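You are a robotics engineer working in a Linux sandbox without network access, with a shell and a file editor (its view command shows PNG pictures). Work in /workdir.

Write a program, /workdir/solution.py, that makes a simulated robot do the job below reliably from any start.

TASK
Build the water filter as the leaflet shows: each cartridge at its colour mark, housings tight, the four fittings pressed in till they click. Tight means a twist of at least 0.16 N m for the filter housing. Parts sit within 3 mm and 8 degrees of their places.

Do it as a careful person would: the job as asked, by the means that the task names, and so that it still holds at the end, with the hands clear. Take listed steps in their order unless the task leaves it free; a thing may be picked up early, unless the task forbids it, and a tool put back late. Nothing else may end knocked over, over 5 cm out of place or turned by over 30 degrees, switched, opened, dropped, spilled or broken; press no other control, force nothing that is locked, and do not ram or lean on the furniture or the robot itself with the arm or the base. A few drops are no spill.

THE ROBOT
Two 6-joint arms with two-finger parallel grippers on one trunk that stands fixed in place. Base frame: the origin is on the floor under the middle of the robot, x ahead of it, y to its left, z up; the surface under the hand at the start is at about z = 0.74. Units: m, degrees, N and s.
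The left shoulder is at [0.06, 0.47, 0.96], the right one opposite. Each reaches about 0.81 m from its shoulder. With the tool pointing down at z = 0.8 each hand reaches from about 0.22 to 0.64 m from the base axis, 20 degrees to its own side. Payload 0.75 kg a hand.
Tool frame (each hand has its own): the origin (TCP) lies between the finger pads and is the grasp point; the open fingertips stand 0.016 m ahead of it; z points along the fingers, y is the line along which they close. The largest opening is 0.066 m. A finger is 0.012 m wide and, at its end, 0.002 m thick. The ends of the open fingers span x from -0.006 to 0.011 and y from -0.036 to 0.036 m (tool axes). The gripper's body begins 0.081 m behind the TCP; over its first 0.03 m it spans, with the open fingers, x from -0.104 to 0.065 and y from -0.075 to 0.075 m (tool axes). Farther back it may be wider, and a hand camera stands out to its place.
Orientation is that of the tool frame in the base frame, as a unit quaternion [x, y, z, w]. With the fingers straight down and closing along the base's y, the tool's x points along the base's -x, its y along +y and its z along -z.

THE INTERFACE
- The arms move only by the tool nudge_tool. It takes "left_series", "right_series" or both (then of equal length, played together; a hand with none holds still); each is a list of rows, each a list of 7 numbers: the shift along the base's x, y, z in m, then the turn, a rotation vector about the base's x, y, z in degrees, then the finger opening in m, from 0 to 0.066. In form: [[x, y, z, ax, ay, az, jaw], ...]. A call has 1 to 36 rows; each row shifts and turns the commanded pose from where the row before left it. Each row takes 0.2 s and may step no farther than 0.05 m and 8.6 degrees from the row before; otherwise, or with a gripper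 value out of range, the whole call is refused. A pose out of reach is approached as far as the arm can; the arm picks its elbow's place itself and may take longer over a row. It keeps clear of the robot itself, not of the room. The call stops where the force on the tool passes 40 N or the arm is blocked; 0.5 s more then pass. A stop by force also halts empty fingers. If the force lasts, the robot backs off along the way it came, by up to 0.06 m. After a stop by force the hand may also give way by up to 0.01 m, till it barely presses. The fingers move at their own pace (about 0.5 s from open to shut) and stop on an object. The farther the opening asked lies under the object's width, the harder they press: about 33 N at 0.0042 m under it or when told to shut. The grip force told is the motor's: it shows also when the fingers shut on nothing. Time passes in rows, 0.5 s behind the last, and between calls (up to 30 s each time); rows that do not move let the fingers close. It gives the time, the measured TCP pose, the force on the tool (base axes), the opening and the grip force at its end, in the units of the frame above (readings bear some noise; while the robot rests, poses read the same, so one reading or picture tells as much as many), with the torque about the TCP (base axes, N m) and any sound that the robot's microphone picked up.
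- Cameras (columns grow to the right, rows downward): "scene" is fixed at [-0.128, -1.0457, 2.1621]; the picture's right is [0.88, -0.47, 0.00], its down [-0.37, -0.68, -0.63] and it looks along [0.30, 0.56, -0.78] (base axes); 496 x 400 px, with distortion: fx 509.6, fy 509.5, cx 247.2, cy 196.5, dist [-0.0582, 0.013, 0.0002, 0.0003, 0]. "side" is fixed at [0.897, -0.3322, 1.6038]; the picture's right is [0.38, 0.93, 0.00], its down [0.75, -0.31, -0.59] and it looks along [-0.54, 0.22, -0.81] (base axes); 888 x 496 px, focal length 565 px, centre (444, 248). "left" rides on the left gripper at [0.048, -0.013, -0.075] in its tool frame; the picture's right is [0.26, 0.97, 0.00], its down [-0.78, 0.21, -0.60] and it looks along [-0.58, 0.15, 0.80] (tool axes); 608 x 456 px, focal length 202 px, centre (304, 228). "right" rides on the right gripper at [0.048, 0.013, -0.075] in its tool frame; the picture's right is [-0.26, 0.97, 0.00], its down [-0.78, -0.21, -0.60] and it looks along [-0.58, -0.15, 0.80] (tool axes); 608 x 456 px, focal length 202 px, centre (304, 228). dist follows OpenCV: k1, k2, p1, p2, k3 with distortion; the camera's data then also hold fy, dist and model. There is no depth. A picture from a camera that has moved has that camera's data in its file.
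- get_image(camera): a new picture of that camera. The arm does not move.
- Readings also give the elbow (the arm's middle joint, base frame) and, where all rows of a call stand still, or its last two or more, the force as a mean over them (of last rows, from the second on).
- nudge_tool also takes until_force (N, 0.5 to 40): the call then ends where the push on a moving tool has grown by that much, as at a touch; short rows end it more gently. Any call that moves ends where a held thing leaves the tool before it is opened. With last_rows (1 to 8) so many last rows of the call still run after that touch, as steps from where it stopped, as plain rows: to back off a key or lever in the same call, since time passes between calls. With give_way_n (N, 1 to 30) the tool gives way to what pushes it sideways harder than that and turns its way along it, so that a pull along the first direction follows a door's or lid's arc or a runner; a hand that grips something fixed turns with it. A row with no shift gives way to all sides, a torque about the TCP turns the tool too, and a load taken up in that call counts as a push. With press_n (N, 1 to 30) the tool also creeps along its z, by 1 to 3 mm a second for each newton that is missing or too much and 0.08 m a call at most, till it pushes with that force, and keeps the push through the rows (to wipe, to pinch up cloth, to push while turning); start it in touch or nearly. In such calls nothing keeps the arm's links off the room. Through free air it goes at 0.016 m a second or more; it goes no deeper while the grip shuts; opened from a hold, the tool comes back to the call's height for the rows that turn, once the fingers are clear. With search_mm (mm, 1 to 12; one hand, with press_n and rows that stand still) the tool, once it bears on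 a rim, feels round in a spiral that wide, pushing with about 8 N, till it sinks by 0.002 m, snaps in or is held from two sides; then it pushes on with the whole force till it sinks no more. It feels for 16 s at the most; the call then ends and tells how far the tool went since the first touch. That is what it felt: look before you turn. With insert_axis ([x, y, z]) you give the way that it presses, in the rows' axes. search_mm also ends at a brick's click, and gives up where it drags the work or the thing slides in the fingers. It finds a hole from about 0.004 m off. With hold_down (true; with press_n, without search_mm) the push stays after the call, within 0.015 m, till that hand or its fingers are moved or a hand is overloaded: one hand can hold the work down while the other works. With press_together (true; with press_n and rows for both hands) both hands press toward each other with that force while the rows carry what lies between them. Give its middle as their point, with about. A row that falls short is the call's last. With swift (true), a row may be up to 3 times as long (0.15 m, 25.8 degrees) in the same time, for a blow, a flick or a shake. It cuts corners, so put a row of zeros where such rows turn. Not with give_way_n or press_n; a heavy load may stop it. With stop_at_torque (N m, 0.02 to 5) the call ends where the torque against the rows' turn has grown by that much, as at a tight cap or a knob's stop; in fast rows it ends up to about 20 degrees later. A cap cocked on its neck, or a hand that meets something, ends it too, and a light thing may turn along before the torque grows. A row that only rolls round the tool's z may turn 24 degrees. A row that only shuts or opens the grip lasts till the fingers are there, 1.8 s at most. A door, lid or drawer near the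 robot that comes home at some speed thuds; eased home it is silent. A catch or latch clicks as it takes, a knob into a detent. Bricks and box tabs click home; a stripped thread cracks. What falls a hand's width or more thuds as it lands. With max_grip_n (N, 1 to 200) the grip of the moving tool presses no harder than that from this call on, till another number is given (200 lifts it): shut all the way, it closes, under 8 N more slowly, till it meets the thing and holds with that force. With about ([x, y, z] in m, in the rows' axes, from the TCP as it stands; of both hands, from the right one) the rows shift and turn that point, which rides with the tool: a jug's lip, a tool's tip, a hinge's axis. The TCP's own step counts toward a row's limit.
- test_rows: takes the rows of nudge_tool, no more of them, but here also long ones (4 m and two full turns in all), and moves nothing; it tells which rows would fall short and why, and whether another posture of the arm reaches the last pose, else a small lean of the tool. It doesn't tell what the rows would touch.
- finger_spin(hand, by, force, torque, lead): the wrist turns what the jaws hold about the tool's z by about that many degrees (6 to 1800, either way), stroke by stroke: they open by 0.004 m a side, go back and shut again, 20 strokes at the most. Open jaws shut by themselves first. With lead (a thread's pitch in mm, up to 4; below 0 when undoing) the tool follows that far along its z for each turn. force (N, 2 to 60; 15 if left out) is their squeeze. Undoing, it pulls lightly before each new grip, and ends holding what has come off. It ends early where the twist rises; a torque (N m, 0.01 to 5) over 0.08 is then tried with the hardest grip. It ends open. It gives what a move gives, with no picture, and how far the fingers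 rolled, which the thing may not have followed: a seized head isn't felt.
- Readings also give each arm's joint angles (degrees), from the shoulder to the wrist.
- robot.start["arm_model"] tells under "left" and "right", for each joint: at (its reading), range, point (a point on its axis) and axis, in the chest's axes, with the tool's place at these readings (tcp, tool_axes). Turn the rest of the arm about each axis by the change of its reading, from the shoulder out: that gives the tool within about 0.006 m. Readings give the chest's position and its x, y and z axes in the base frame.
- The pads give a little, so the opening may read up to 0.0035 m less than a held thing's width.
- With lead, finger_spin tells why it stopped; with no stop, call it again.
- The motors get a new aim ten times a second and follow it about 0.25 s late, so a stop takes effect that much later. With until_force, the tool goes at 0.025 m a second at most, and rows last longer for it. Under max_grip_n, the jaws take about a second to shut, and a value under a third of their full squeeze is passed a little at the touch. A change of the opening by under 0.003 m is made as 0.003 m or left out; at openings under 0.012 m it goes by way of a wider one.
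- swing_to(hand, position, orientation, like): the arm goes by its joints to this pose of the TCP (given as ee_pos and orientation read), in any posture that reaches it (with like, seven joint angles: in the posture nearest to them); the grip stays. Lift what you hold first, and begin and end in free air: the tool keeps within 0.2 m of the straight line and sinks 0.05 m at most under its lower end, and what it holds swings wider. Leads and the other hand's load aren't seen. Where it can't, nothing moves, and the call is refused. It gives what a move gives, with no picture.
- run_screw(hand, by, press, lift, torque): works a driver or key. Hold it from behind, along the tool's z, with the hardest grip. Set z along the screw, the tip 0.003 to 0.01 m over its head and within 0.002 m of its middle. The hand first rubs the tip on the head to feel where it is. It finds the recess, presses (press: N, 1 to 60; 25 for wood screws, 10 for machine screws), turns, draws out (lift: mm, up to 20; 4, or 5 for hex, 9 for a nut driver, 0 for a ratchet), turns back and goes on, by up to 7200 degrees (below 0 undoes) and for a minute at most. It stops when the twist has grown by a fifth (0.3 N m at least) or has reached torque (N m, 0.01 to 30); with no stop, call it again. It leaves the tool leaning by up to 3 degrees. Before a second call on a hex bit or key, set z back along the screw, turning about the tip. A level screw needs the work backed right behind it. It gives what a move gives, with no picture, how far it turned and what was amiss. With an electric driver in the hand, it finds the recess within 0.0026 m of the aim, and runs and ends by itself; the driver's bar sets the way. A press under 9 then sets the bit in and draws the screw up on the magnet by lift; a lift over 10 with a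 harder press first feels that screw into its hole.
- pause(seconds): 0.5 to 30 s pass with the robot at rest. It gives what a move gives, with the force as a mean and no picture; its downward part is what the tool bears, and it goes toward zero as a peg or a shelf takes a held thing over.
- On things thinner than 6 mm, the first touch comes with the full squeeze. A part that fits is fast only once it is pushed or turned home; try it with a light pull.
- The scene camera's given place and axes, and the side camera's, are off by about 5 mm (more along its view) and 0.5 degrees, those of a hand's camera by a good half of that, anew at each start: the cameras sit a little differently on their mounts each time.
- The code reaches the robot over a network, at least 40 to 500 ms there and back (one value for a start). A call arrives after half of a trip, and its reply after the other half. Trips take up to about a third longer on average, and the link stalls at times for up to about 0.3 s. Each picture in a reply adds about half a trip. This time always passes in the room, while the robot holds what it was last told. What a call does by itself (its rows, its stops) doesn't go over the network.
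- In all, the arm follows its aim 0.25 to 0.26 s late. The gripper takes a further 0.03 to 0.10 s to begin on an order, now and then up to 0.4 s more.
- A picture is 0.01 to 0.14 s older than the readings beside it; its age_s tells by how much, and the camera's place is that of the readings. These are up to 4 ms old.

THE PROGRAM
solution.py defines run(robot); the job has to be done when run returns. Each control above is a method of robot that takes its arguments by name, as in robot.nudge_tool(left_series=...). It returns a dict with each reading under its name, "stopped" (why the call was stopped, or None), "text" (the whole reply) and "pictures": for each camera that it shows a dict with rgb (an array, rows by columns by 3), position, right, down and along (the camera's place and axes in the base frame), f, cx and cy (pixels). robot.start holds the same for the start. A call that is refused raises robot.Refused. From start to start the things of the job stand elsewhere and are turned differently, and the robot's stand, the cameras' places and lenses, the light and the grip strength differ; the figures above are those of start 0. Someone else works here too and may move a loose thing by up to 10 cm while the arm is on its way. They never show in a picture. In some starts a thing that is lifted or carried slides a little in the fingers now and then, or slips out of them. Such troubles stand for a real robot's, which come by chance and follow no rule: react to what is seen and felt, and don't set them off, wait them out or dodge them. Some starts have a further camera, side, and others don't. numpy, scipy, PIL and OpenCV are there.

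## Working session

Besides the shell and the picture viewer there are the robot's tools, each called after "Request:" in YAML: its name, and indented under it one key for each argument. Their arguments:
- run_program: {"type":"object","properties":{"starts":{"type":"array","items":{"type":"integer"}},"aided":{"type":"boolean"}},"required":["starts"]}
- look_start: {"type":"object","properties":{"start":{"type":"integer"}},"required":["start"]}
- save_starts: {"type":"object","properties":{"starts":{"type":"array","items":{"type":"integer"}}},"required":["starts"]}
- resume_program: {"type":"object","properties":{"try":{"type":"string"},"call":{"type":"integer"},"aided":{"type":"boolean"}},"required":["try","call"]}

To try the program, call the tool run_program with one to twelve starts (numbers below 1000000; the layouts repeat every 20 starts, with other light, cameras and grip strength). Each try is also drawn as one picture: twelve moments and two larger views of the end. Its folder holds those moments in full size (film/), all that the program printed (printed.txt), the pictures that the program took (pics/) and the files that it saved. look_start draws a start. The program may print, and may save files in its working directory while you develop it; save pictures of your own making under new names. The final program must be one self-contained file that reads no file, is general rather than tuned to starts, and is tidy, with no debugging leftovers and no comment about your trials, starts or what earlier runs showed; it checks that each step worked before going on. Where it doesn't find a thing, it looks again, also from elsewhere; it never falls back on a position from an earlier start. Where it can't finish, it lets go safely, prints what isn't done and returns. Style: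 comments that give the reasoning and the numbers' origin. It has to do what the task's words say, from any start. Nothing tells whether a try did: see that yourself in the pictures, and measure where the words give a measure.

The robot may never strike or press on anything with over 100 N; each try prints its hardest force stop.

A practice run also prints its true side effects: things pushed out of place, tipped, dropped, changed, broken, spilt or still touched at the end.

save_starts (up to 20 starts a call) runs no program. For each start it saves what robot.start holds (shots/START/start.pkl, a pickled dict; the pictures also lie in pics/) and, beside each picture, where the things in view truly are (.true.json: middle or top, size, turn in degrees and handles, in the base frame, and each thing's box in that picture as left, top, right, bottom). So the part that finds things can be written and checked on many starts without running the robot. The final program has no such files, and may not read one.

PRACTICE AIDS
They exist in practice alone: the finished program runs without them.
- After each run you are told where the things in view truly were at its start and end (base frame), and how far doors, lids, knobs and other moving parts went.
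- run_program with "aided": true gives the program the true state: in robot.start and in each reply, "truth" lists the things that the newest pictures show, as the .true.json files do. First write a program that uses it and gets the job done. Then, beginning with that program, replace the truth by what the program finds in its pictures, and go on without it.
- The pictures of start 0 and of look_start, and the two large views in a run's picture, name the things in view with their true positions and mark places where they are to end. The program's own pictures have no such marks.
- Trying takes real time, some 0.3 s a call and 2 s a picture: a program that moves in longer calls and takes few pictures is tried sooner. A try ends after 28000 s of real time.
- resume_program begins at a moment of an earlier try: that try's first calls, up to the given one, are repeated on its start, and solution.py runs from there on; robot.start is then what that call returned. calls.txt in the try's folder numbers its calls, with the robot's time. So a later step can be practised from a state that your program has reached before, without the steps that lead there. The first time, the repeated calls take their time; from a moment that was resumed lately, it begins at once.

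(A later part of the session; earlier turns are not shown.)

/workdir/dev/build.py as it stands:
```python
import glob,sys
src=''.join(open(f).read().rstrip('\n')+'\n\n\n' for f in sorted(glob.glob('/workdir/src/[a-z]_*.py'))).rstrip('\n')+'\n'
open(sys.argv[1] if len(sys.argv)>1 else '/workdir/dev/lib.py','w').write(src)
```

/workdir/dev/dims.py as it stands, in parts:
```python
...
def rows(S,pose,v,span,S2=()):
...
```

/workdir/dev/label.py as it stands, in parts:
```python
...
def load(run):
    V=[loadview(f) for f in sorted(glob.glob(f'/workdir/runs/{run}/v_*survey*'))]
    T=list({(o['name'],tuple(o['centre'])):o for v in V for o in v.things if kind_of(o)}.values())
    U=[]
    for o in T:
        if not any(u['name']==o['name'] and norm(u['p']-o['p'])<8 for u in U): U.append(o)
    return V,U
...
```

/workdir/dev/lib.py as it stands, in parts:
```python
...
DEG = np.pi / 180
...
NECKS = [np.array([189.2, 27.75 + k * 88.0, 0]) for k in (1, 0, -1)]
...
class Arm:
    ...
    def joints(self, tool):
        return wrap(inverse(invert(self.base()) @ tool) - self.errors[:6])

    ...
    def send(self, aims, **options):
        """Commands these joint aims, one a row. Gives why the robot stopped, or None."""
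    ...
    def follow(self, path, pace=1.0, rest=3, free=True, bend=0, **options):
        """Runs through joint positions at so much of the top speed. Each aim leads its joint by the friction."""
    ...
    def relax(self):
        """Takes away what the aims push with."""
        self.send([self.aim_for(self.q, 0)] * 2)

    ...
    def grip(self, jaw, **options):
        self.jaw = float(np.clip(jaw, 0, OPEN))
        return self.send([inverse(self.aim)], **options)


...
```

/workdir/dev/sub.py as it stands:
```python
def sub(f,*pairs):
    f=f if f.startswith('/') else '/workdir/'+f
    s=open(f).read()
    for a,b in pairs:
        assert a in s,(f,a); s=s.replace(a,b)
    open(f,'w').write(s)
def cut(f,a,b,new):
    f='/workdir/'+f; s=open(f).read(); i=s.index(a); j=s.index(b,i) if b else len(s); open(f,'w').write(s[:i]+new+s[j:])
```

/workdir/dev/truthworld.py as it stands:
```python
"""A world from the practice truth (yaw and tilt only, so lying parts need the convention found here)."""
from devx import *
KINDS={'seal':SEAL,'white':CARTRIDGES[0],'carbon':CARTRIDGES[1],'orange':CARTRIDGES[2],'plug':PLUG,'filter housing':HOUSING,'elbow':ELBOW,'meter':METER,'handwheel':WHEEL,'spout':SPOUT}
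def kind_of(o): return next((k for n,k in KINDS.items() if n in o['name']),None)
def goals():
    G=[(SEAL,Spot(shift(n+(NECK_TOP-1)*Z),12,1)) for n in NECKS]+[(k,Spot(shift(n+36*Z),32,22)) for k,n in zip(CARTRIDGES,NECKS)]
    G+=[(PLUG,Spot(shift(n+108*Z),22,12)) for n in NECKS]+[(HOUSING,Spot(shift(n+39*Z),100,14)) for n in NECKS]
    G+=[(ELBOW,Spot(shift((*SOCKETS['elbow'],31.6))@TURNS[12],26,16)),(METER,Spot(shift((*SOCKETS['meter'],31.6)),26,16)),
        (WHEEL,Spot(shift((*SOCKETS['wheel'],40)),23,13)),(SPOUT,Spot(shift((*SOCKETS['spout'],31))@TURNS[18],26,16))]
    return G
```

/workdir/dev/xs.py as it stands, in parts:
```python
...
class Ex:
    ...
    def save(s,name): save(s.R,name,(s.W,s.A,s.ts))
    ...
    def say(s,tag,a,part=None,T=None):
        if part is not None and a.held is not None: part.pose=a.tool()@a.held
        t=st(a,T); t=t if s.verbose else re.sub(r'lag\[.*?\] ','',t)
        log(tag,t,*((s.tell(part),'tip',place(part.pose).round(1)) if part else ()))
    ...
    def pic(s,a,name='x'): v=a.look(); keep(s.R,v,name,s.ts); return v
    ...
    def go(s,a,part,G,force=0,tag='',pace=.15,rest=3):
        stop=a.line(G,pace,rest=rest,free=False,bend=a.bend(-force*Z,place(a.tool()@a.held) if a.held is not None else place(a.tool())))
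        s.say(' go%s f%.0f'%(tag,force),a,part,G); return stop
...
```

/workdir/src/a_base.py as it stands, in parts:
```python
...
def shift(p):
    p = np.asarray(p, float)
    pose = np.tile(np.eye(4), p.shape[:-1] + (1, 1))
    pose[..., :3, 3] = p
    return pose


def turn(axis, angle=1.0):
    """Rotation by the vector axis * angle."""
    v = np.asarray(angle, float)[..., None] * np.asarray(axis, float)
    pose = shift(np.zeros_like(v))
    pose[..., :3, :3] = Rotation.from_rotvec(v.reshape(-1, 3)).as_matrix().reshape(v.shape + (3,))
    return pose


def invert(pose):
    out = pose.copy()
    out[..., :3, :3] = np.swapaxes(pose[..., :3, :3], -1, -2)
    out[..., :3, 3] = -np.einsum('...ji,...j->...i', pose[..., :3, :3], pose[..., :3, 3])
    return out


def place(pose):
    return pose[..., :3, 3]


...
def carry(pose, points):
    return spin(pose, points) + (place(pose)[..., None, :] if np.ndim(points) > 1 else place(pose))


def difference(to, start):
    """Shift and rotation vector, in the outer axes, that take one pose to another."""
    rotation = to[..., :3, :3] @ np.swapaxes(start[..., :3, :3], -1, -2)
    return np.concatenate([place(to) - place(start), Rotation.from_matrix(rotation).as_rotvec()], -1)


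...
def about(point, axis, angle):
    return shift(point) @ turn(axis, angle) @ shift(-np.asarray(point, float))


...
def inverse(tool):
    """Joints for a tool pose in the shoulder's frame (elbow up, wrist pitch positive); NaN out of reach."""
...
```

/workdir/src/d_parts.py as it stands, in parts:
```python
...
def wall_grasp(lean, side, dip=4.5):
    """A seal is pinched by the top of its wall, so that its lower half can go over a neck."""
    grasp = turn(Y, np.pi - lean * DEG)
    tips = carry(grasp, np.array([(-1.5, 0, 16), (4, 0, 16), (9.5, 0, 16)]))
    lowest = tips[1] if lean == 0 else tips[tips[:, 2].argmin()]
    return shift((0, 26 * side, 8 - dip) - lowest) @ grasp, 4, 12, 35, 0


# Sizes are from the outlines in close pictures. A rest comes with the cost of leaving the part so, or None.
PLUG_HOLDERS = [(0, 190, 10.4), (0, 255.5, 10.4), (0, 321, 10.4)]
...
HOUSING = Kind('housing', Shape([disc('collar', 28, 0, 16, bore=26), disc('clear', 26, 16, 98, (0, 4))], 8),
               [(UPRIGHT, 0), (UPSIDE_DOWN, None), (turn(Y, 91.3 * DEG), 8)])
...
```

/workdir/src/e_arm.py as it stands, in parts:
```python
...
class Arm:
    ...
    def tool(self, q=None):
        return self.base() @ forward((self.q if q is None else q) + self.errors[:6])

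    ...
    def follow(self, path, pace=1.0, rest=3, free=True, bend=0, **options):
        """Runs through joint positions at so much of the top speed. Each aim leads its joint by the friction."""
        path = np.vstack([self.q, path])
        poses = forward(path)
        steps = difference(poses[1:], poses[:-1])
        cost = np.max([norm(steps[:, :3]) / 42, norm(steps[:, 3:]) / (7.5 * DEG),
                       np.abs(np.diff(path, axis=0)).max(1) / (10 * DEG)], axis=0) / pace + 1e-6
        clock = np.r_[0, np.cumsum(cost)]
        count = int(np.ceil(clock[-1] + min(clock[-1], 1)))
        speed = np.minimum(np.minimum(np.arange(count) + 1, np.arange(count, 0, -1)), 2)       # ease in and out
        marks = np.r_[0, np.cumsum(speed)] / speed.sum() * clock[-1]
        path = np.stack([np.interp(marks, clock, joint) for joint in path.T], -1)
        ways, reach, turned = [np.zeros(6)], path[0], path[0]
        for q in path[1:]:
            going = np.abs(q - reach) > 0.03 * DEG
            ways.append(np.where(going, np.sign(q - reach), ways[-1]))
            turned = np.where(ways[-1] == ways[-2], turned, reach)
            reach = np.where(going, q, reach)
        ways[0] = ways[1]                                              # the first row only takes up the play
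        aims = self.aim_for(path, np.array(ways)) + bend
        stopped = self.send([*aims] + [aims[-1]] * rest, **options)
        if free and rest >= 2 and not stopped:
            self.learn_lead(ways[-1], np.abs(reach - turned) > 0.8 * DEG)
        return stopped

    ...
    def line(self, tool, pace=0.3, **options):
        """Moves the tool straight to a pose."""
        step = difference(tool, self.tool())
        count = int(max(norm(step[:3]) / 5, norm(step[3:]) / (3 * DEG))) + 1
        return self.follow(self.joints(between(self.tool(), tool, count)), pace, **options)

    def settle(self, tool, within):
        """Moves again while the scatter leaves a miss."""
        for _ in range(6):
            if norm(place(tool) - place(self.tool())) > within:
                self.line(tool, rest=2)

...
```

```bash
cd /workdir && cat $(sh dev/last)/log.txt; python3 - <<E
import numpy as np
np.set_printoptions(precision=2,suppress=True,linewidth=200)
D=np.load('$(sh dev/last)/land.npy')*180/np.pi
for d in D[4:22]: print('want',d[6:12]-d[:6],'miss',d[18:24]-d[6:12],'lead',d[12:18]-d[24:30])
E
```

```text
#41 t90 l err [-0.8 0.3 0.8] [-0.1 -0 0.2] lag[-0.3 0.9 -0.7 -0.1 0 0.5] F[-4 2 0] Tz0.05 w66.0 g0
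left rand3 even [-0.04  0.77 -0.91] [0.63 0.37 0.55] odd [ 0.29 -0.12 -0.45] [0.58 1.12 1.15] lead [-0.01 -0.   -0.    0.01 -0.01  0.01  0.29  0.73  0.44  0.12  0.1   0.3 ]
left updown even [-0.44  0.4  -1.2 ] [0.69 0.45 1.34] odd [ 0.05  0.09 -0.97] [0.35 0.21 0.42] lead [-0.01 -0.03 -0.01  0.01  0.02  0.01  0.29  0.75  0.4   0.12  0.11  0.3 ]
left updown25 even [ 0.06 -0.01 -0.09] [0.31 0.34 0.45] odd [-0.12  0.15 -0.35] [0.37 0.3  0.64] lead [-0.01 -0.07 -0.03  0.01  0.    0.01  0.29  0.75  0.4   0.12  0.11  0.3 ]
#85 t191 r err [-3.6 2 -2] [-0 0.1 0.2] lag[-0.1 0.8 -0.8 0.1 0.2 -0.1] F[-4 -5 1] Tz0.01 w66.0 g0
right rand3 even [ 0.02 -0.69 -2.89] [1.03 0.44 2.37] odd [ 0.36 -0.35 -1.98] [1.02 1.13 2.41] lead [-0.04 -0.09 -0.04 -0.02 -0.   -0.01  0.15  0.79  0.49  0.12  0.1   0.3 ]
right updown even [ 0.39 -0.53 -0.82] [0.61 0.73 0.71] odd [ 0.14  0.33 -1.52] [0.5  0.42 1.15] lead [-0.04 -0.13 -0.06 -0.02 -0.04 -0.01  0.15  0.76  0.48  0.12  0.11  0.3 ]
right updown25 even [ 0.28 -0.49 -0.32] [0.32 0.39 0.97] odd [ 0.04 -0.01 -0.09] [0.53 0.34 1.4 ] lead [-0.04 -0.17 -0.08 -0.02  0.01 -0.01  0.15  0.78  0.49  0.12  0.1   0.3 ]
want [-0.25 -0.41  1.03  0.02 -0.89 -0.26] miss [ 0.07  0.23 -0.18  0.02  0.22 -0.04] lead [-0.35 -0.97  0.65 -0.03 -0.33 -0.26]
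want [ 0.12  0.13 -0.51 -0.07  0.12  0.26] miss [-0.03  0.35 -0.57 -0.09  0.37  0.12] lead [ 0.32  0.39  0.11 -0.02 -0.26  0.19]
want [-0.19 -0.78  1.19  0.14 -0.56 -0.36] miss [ 0.19  0.05  0.04 -0.15  0.07  0.37] lead [-0.47 -0.8   0.44  0.26 -0.18 -0.68]
want [ 0.2  -0.31 -0.    0.06  0.16  0.05] miss [ 0.07  0.07 -0.01 -0.01  0.22  0.33] lead [ 0.22 -0.82  0.02  0.13 -0.12 -0.02]
want [-1.03 -0.1   0.56  0.22 -0.74 -1.39] miss [-0.   -0.04  0.18  0.15  0.25 -0.07] lead [-0.27 -0.69  0.27 -0.04 -0.35 -0.24]
want [ 0.71  0.33 -0.85 -0.3   0.12  0.85] miss [-0.04  0.21 -0.3  -0.09  0.24  0.12] lead [ 0.32  0.54 -0.16 -0.02 -0.15  0.18]
want [ 0.05  0.93 -1.41  0.09  0.34 -0.1 ] miss [-0.07  0.13 -0.05  0.33  0.11 -0.22] lead [ 0.36  0.63 -0.4  -0.22 -0.01 -0.07]
want [ 0.43 -0.62  0.47 -0.41 -0.03  0.62] miss [-0.11  0.44 -0.38  0.17  0.34 -0.09] lead [ 0.39 -1.15  0.84 -0.29 -0.45  0.38]
want [-0.67 -0.78  1.18 -0.01 -0.8  -0.77] miss [ 0.06  0.24 -0.05  0.05  0.07 -0.22] lead [-0.35 -0.94  0.49 -0.05 -0.17 -0.08]
want [ 0.1   0.01 -0.04 -0.08 -0.24  0.39] miss [-0.09 -0.03 -0.33 -0.02  0.03 -0.04] lead [ 0.37  0.02 -0.1  -0.1  -0.14  0.33]
want [ 0.34  0.3   1.23 -0.03 -1.21  0.31] miss [-0.06  0.15  0.41 -0.14 -0.3   0.29] lead [0.34 0.54 0.06 0.02 0.19 0.  ]
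want [ 0.05 -0.78 -0.99  0.14  1.51 -0.29] miss [ 0.02  0.06  0.13 -0.1  -0.15  0.18] lead [ 0.26 -0.75 -0.56  0.21  0.25 -0.48]
want [-0.02  0.57  0.45  0.1  -1.05 -0.18] miss [ 0.   -0.17  0.43  0.2  -0.33 -0.07] lead [-0.    0.87 -0.01 -0.08  0.21 -0.23]
want [-0.   -0.46 -1.01 -0.2   1.53  0.07] miss [ 0.02  0.09 -0.09  0.07 -0.07 -0.01] lead [-0.02 -0.79 -0.32 -0.18  0.15  0.31]
want [-0.02  0.54  0.67 -0.06 -1.14  0.01] miss [ 0.01  0.13 -0.22  0.02  0.37  0.02] lead [-0.01  0.57  0.61 -0.13 -0.45 -0.02]
want [-0.01 -0.75 -0.36 -0.02  0.84 -0.01] miss [ 0.02  0.23 -0.33  0.03  0.38  0.01] lead [-0.02 -0.9  -0.09 -0.03 -0.26 -0.01]
want [-0.02  0.4   0.91 -0.03 -1.58 -0.01] miss [ 0.02 -0.01  0.41  0.18 -0.35 -0.05] lead [-0.02  0.69 -0.01 -0.18  0.25  0.05]
want [-0.02 -0.62 -0.99 -0.18  1.56  0.05] miss [ 0.    0.09  0.16  0.04 -0.21  0.14] lead [-0.01 -0.77 -0.56 -0.15  0.31  0.15]
```

```bash
cd /workdir && python3 - <<'E'
import sys;sys.path.insert(0,'dev')
from sub import *
cut('src/e_arm.py',"        count = int(np.ceil(clock[-1] + min(clock[-1], 1)))","        path = np.stack([np.interp",'''        # The waist overshoots after a sudden stop, so the speed falls off over the last rows.
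        for count in range(1, 999):
            speed = np.minimum(np.minimum((np.arange(count) + 1) / 2, 1), 0.15 * 1.8 ** np.minimum(np.arange(count)[::-1], 9) / pace)
            if speed.sum() >= clock[-1]:
                break
        marks = np.r_[0, np.cumsum(speed)] / speed.sum() * clock[-1]
''')
sub('src/e_arm.py',("0.15 * 1.8 **","0.07 * 2.0 **"))
cut('src/d_parts.py',"    tips = carry(grasp, np.array([(-1.5, 0, 16)","# Sizes are from",'''    pad = carry(grasp, np.array([(x, 0, z) for z in range(6, 17) for x in np.linspace(-1.5 - (16 - z) / 3, 9.5, 12)]))
    lowest = pad[:, 2].min()
    return shift((-pad[pad[:, 2] < lowest + dip, 0].mean(), 26 * side, 8 - dip - lowest)) @ grasp, 4, 12, 35, 0


''')
E
python3 dev/build.py
cat > solution.py <<'E'
import sys; sys.path.insert(0,'/workdir/dev')
from xs import *
def run(robot):
    x=Ex(robot,'015_start7','housing'); a=x.A['left']; x.A['right'].held=None; G=goals(); x.verbose=True
    part=x.part(HOUSING,(190,115)); n=NECKS[0]
    yaw=np.arctan2(part.pose[1,0],part.pose[0,0])
    def at(z,ang=0): return shift(n+z*Z)@turn(Z,yaw+ang*DEG)@invert(a.held)
    a.line(at(60,120)); a.settle(at(60,120),.7); x.say('hover',a,part); x.pic(a)
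    for z in (50,45,40): x.go(a,part,at(z,120),tag='%d'%z)
    x.pic(a); x.save('hdown')
    for ang in range(90,-130,-30):
        z=place(a.tool()@a.held)[2]; x.go(a,part,at(z,ang),force=4,tag='%d'%ang,pace=.5)
        if abs(difference(a.tool(),at(z,ang))[5])>3*DEG: break
    x.pic(a); x.save('hturned')
E
```

```text
(no output)
```

Request:
resume_program:
  try: "015_start7"
  call: 100
  aided: true

```text
start 7: the program ran to its end; ended at 291 s after 22 calls; force stops 0; side effects: filter housing1 is still touched; picture: runs/024_start7/film.png
truly, at the start (base frame, m): housing seal middle [0.321, 0.198, 0.765], turned -90.0 degrees; white sediment cartridge middle [0.408, 0.399, 0.793], turned -90.0 degrees; blue end plug middle [0.583, 0.327, 0.752], turned 172.0 degrees; housing seal middle [0.321, 0.11, 0.765], turned -90.0 degrees; black carbon cartridge middle [0.304, 0.468, 0.793], turned 36.0 degrees; blue end plug middle [0.348, 0.391, 0.763], turned -52.0 degrees; housing seal middle [0.321, 0.022, 0.765], turned -90.0 degrees; orange scale cartridge middle [0.408, 0.325, 0.793], turned -90.0 degrees; blue end plug middle [0.645, 0.385, 0.752], turned -83.0 degrees; filter housing middle [0.511, 0.335, 0.8], turned -90.0 degrees; filter housing middle [0.511, 0.435, 0.8], turned -90.0 degrees; filter housing middle [0.472, -0.124, 0.779], turned 38.0 degrees; chrome spout middle [0.511, -0.23, 0.822], turned -90.0 degrees; black handwheel middle [0.348, -0.269, 0.761], turned 15.0 degrees; inlet elbow middle [0.546, -0.193, 0.759], turned 1.0 degrees; flow meter middle [0.374, -0.215, 0.769], turned 96.0 degrees
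truly, at the end (base frame, m): housing seal middle [0.321, 0.198, 0.765], turned -90.0 degrees; white sediment cartridge middle [0.51, 0.226, 0.829], turned -38.0 degrees; blue end plug middle [0.583, 0.327, 0.752], turned 172.0 degrees; housing seal middle [0.321, 0.11, 0.765], turned -90.0 degrees; black carbon cartridge middle [0.304, 0.468, 0.793], turned 36.0 degrees; blue end plug middle [0.51, 0.226, 0.871], turned -50.0 degrees; housing seal middle [0.321, 0.022, 0.765], turned -90.0 degrees; orange scale cartridge middle [0.408, 0.325, 0.793], turned -90.0 degrees; blue end plug middle [0.645, 0.385, 0.752], turned -83.0 degrees; filter housing middle [0.511, 0.335, 0.8], turned -90.0 degrees; filter housing middle [0.51, 0.226, 0.847], turned 120.0 degrees; filter housing middle [0.472, -0.124, 0.779], turned 38.0 degrees; chrome spout middle [0.511, -0.23, 0.822], turned -90.0 degrees; black handwheel middle [0.348, -0.269, 0.761], turned 15.0 degrees; inlet elbow middle [0.546, -0.193, 0.759], turned 1.0 degrees; flow meter middle [0.374, -0.215, 0.769], turned 96.0 degrees
```

```bash
cd /workdir && cat $(sh dev/last)/log.txt
```

```text
hover #108 t255 l at [188.9 119.9 108.7] lag[0.3 -1 0.2 -0.2 -0.4 -0.2] F[1 -0 -2] Tz-0.04 w52.2 g33 T[188 118 109] t2 y0 tip [188.8 116.2  60. ]
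 go50 f0 #110 t257 l err [0.3 0.3 4.4] [0.1 0.1 -0.4] lag[-0 1.2 0.9 -0.1 -1 -0.2] F[-2 2 9] Tz-0.03 w52.2 g34 T[189 118 104] t1 y-1 tip [189.3 116.2  54.4]
 go45 f0 #111 t259 l err [0.6 -2.6 4] [-0.3 -0.5 -0.1] lag[-0.1 1.3 0.6 0.1 -0.1 -0.2] F[-1 -0 8] Tz-0.03 w52.2 g33 T[190 115 98] t0 y0 tip [190.2 112.9  49. ]
 go40 f0 #112 t261 l err [1 -2.6 8.8] [-0.4 -0.4 -0.3] lag[0.4 1.6 1 0.3 -0.8 0.1] F[-4 1 12] Tz0.07 w52.2 g33 T[190 115 98] t0 y0 tip [190.5 112.8  48.8]
CHECKPOINT hdown 113
 go90 f4 #114 t265 l err [0.3 -2.5 -0.5] [-0 0 -0.4] lag[0.5 1 0.4 0.3 -0.1 0.1] F[-4 0 5] Tz0.06 w52.2 g33 T[190 115 98] t0 y-31 tip [189.5 113.3  48.3]
 go60 f4 #115 t269 l err [-0.6 -1.9 -0.2] [-0 -0.1 -0.4] lag[0.5 0.4 -0.1 0.2 -0 0.1] F[-4 0 -1] Tz0.11 w52.2 g33 T[190 115 98] t0 y-61 tip [188.7 113.9  48.1]
 go30 f4 #116 t273 l err [-0.5 -1.2 -0.6] [-0.1 0.1 -0.2] lag[0.4 1.3 -0 0.2 0.1 0.2] F[-7 2 7] Tz0.13 w52.2 g33 T[190 115 97] t0 y-90 tip [188.6 114.5  47.5]
 go0 f4 #117 t276 l err [-0.2 -0.5 0.2] [-0 -0 -0.3] lag[-0.2 0.5 0.3 0.2 -0.1 0.1] F[1 -0 5] Tz0.09 w52.2 g33 T[190 115 97] t0 y-120 tip [189.1 115.3  47.7]
 go-30 f4 #118 t280 l err [0 0.1 -0] [-0.3 -0.1 0] lag[-0.4 -0.3 0.3 0.2 0.4 0.1] F[5 -2 -2] Tz0.12 w52.2 g33 T[189 115 97] t0 y-150 tip [189.3 115.6  47.6]
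 go-60 f4 #119 t284 l err [0.5 0.3 -0.5] [-0.1 -0.1 -0.1] lag[-0.4 -0.5 0.6 0.2 0.3 0] F[8 -4 -2] Tz0.10 w52.2 g33 T[189 115 97] t0 y180 tip [189.8 116.   47.2]
 go-90 f4 #120 t287 l err [1.5 0 -0.4] [-0.1 -0.3 -0] lag[-0.3 -0.5 0.7 0.1 0.3 0.2] F[6 -3 -2] Tz0.12 w52.2 g32 T[189 115 96] t0 y150 tip [190.9 115.7  46.8]
 go-120 f4 #121 t291 l err [1 -0.1 -0.3] [-0.3 -0.3 0.1] lag[-0.1 -0.4 0.5 -0 0.7 0.2] F[7 -3 -3] Tz0.09 w52.2 g33 T[189 116 96] t0 y120 tip [190.4 115.4  46.5]
CHECKPOINT hturned 122
```

```bash
cd /workdir && cat > solution.py <<'E'
import sys; sys.path.insert(0,'/workdir/dev')
from xs import *
def run(robot):
    x=Ex(robot,'024_start7','hturned'); a=x.A['left']; x.verbose=False
    part=x.part(HOUSING,(190,115)); n=NECKS[0]
    def turnby(ang,dz=0,pace=.8,**kw):
        T=a.tool(); k=int(abs(ang)/3)+1; P=about(n,Z,np.linspace(0,ang*DEG,k+1)[1:])@shift(np.linspace(0,dz,k+1)[1:,None]*Z)@T
        a.follow(a.joints(P),pace,free=False,**kw); return P[-1]
    for stroke in range(4):
        a.relax(); a.grip(66); a.held=None; T=turnby(130-(a.q[5]/DEG*-1)); a.settle(T,1); a.grip(0); x.say('regrip',a,part); x.save('h%d'%stroke)
        for k in range(9):
            T=turnby(-30,-.3,pace=.5); e=difference(a.tool(),T)[5]/DEG
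            if k%3==2 or e>.8: x.say(' turned e%.1f'%e,a,part)
            if e>1.2: break
        if e>1.2: break
    x.save('tight')
    for k in range(10):
        a.send([inverse(a.aim)+np.eye(6)[5]*DEG*1]*3); x.say(' more q5 %.1f lag %.2f'%(a.q[5]/DEG,(inverse(a.aim)-a.q)[5]/DEG),a,part)
E
```

```text
(no output)
```

Request:
resume_program:
  try: "024_start7"
  call: 122
  aided: true

```text
start 7: the program ran to its end; ended at 508 s after 75 calls; force stops 0; side effects: filter housing1 is still touched; picture: runs/025_start7/film.png
truly, at the start (base frame, m): housing seal middle [0.321, 0.198, 0.765], turned -90.0 degrees; white sediment cartridge middle [0.408, 0.399, 0.793], turned -90.0 degrees; blue end plug middle [0.583, 0.327, 0.752], turned 172.0 degrees; housing seal middle [0.321, 0.11, 0.765], turned -90.0 degrees; black carbon cartridge middle [0.304, 0.468, 0.793], turned 36.0 degrees; blue end plug middle [0.348, 0.391, 0.763], turned -52.0 degrees; housing seal middle [0.321, 0.022, 0.765], turned -90.0 degrees; orange scale cartridge middle [0.408, 0.325, 0.793], turned -90.0 degrees; blue end plug middle [0.645, 0.385, 0.752], turned -83.0 degrees; filter housing middle [0.511, 0.335, 0.8], turned -90.0 degrees; filter housing middle [0.511, 0.435, 0.8], turned -90.0 degrees; filter housing middle [0.472, -0.124, 0.779], turned 38.0 degrees; chrome spout middle [0.511, -0.23, 0.822], turned -90.0 degrees; black handwheel middle [0.348, -0.269, 0.761], turned 15.0 degrees; inlet elbow middle [0.546, -0.193, 0.759], turned 1.0 degrees; flow meter middle [0.374, -0.215, 0.769], turned 96.0 degrees
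truly, at the end (base frame, m): housing seal middle [0.321, 0.198, 0.765], turned -90.0 degrees; white sediment cartridge middle [0.499, 0.235, 0.83], turned -52.0 degrees; blue end plug middle [0.583, 0.327, 0.752], turned 172.0 degrees; housing seal middle [0.321, 0.11, 0.765], turned -90.0 degrees; black carbon cartridge middle [0.304, 0.468, 0.793], turned 36.0 degrees; blue end plug middle [0.498, 0.234, 0.872], turned -64.0 degrees; housing seal middle [0.321, 0.022, 0.765], turned -90.0 degrees; orange scale cartridge middle [0.408, 0.325, 0.793], turned -90.0 degrees; blue end plug middle [0.645, 0.385, 0.752], turned -83.0 degrees; filter housing middle [0.511, 0.335, 0.8], turned -90.0 degrees; filter housing middle [0.499, 0.235, 0.841], turned -14.0 degrees; filter housing middle [0.472, -0.124, 0.779], turned 38.0 degrees; chrome spout middle [0.512, -0.23, 0.822], turned -88.0 degrees; black handwheel middle [0.348, -0.269, 0.761], turned 15.0 degrees; inlet elbow middle [0.546, -0.193, 0.759], turned 1.0 degrees; flow meter middle [0.374, -0.215, 0.769], turned 96.0 degrees
```

```bash
cd /workdir && cat $(sh dev/last)/log.txt | cut -c1-200
```

```text
regrip #127 t306 l at [188.5 118.2 95.7] F[5 -3 -0] Tz-0.06 w52.2 g33 T[188 116 96] t0 y120 tip [190.4 115.4  46.5]
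CHECKPOINT h0 127
 turned e0.1 #130 t318 l at [192.2 114.9 94.8] F[1 0 0] Tz0.11 w52.2 g33 T[188 116 95] t0 y29 tip [190.4 115.4  46.5]
 turned e-0.3 #133 t329 l at [186.8 112.5 94] F[3 -3 0] Tz0.10 w52.2 g33 T[186 116 95] t0 y-61 tip [190.4 115.4  46.5]
 turned e-0.7 #136 t340 l at [182.5 115.4 93.1] F[-5 1 2] Tz0.06 w52.2 g33 T[185 116 94] t0 y-152 tip [190.4 115.4  46.5]
regrip #141 t356 l at [185.2 121.2 95.6] F[2 -2 -0] Tz-0.06 w52.2 g33 T[185 116 94] t0 y-151 tip [190.4 115.4  46.5]
CHECKPOINT h1 141
 turned e-0.1 #144 t367 l at [191.3 116.2 94.8] F[3 -2 -1] Tz0.18 w52.2 g33 T[185 116 93] t0 y119 tip [190.4 115.4  46.5]
 turned e-0.2 #147 t378 l at [184 110.6 94.3] F[4 -3 -0] Tz0.06 w52.2 g33 T[183 117 92] t0 y28 tip [190.4 115.4  46.5]
 turned e-0.7 #150 t389 l at [176.6 116.3 93.3] F[-4 0 2] Tz0.07 w52.2 g33 T[182 117 92] t0 y-63 tip [190.4 115.4  46.5]
regrip #161 t414 l at [183.5 125.7 94.3] F[-7 2 1] Tz-0.10 w51.7 g33 T[184 117 93] t1 y-12 tip [190.4 115.4  46.5]
CHECKPOINT h2 161
 turned e-0.2 #164 t425 l at [194.4 117.7 93.4] F[4 -2 -1] Tz0.11 w52.0 g33 T[184 117 91] t0 y-102 tip [190.4 115.4  46.5]
 turned e-0.2 #167 t436 l at [185.4 107.1 93] F[7 -4 -0] Tz0.04 w51.7 g33 T[184 118 91] t0 y168 tip [190.4 115.4  46.5]
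 turned e-0.7 #170 t447 l at [173.4 116.5 92] F[-6 1 2] Tz0.05 w51.7 g32 T[183 118 90] t0 y76 tip [190.4 115.4  46.5]
regrip #181 t473 l at [183.6 129 92.8] F[1 -1 0] Tz-0.02 w51.5 g33 T[185 118 91] t1 y114 tip [190.4 115.4  46.5]
CHECKPOINT h3 181
 turned e0.2 #184 t484 l at [199.8 119.2 92.1] F[7 -4 -1] Tz0.16 w51.7 g33 T[187 118 89] t0 y24 tip [190.4 115.4  46.5]
 turned e1.2 #187 t495 l at [185.8 87 93.6] F[9 -11 0] Tz1.02 w36.8 g32 T[175 122 91] t1 y-7 tip [190.4 115.4  46.5]
CHECKPOINT tight 187
 more q5 45.7 lag 2.44 #188 t496 l at [185 86.2 93.3] F[8 -12 0] Tz1.12 w36.8 g32 T[175 121 90] t1 y-7 tip [190.4 115.4  46.5]
 more q5 46.7 lag 2.38 #189 t498 l at [184 85.5 93.4] F[6 -10 -1] Tz1.14 w37.0 g32 T[175 121 90] t1 y-8 tip [190.4 115.4  46.5]
 more q5 48.3 lag 1.83 #190 t499 l at [183.1 85.3 93.2] F[5 -9 -2] Tz1.17 w37.0 g31 T[175 121 90] t1 y-9 tip [190.4 115.4  46.5]
 more q5 48.3 lag 2.77 #191 t500 l at [183 85.4 93.2] F[6 -10 -0] Tz1.28 w37.0 g32 T[174 121 90] t1 y-9 tip [190.4 115.4  46.5]
 more q5 49.7 lag 2.39 #192 t501 l at [182.2 84.9 93.1] F[5 -10 -0] Tz1.25 w37.0 g32 T[174 120 90] t1 y-10 tip [190.4 115.4  46.5]
 more q5 50.5 lag 2.59 #193 t503 l at [181.8 84.8 93] F[4 -10 -1] Tz1.25 w37.0 g32 T[174 121 90] t1 y-11 tip [190.4 115.4  46.5]
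 more q5 51.9 lag 2.23 #194 t504 l at [181.7 86.1 92.8] F[0 -6 -3] Tz1.03 w37.0 g33 T[175 122 90] t1 y-12 tip [190.4 115.4  46.5]
 more q5 52.3 lag 2.83 #195 t506 l at [181.8 86.2 92.8] F[3 -9 -1] Tz1.27 w37.0 g32 T[175 122 90] t1 y-12 tip [190.4 115.4  46.5]
 more q5 53.7 lag 2.39 #196 t507 l at [181.8 86.6 92.7] F[4 -9 -0] Tz1.20 w37.0 g32 T[176 123 90] t1 y-13 tip [190.4 115.4  46.5]
 more q5 55.0 lag 2.06 #197 t508 l at [182.7 89.2 93] F[-0 -4 -4] Tz0.95 w37.0 g32 T[178 125 90] t1 y-14 tip [190.4 115.4  46.5]
```

```bash
cd /workdir && ls runs/025_start7/film; python3 - <<'E'
import cv2,glob,numpy as np
f=sorted(glob.glob('/workdir/runs/025_start7/film/*')); a=cv2.imread(f[0]); print(a.shape)
im=cv2.imread('/workdir/runs/025_start7/film.png'); print(im.shape)
E
```

```text
00_231s.png
01_248s.png
02_276s.png
03_291s.png
04_310s.png
05_329s.png
06_370s.png
07_390s.png
08_411s.png
09_436s.png
10_488s.png
11_508s.png
(400, 640, 3)
(1000, 1280, 3)
```

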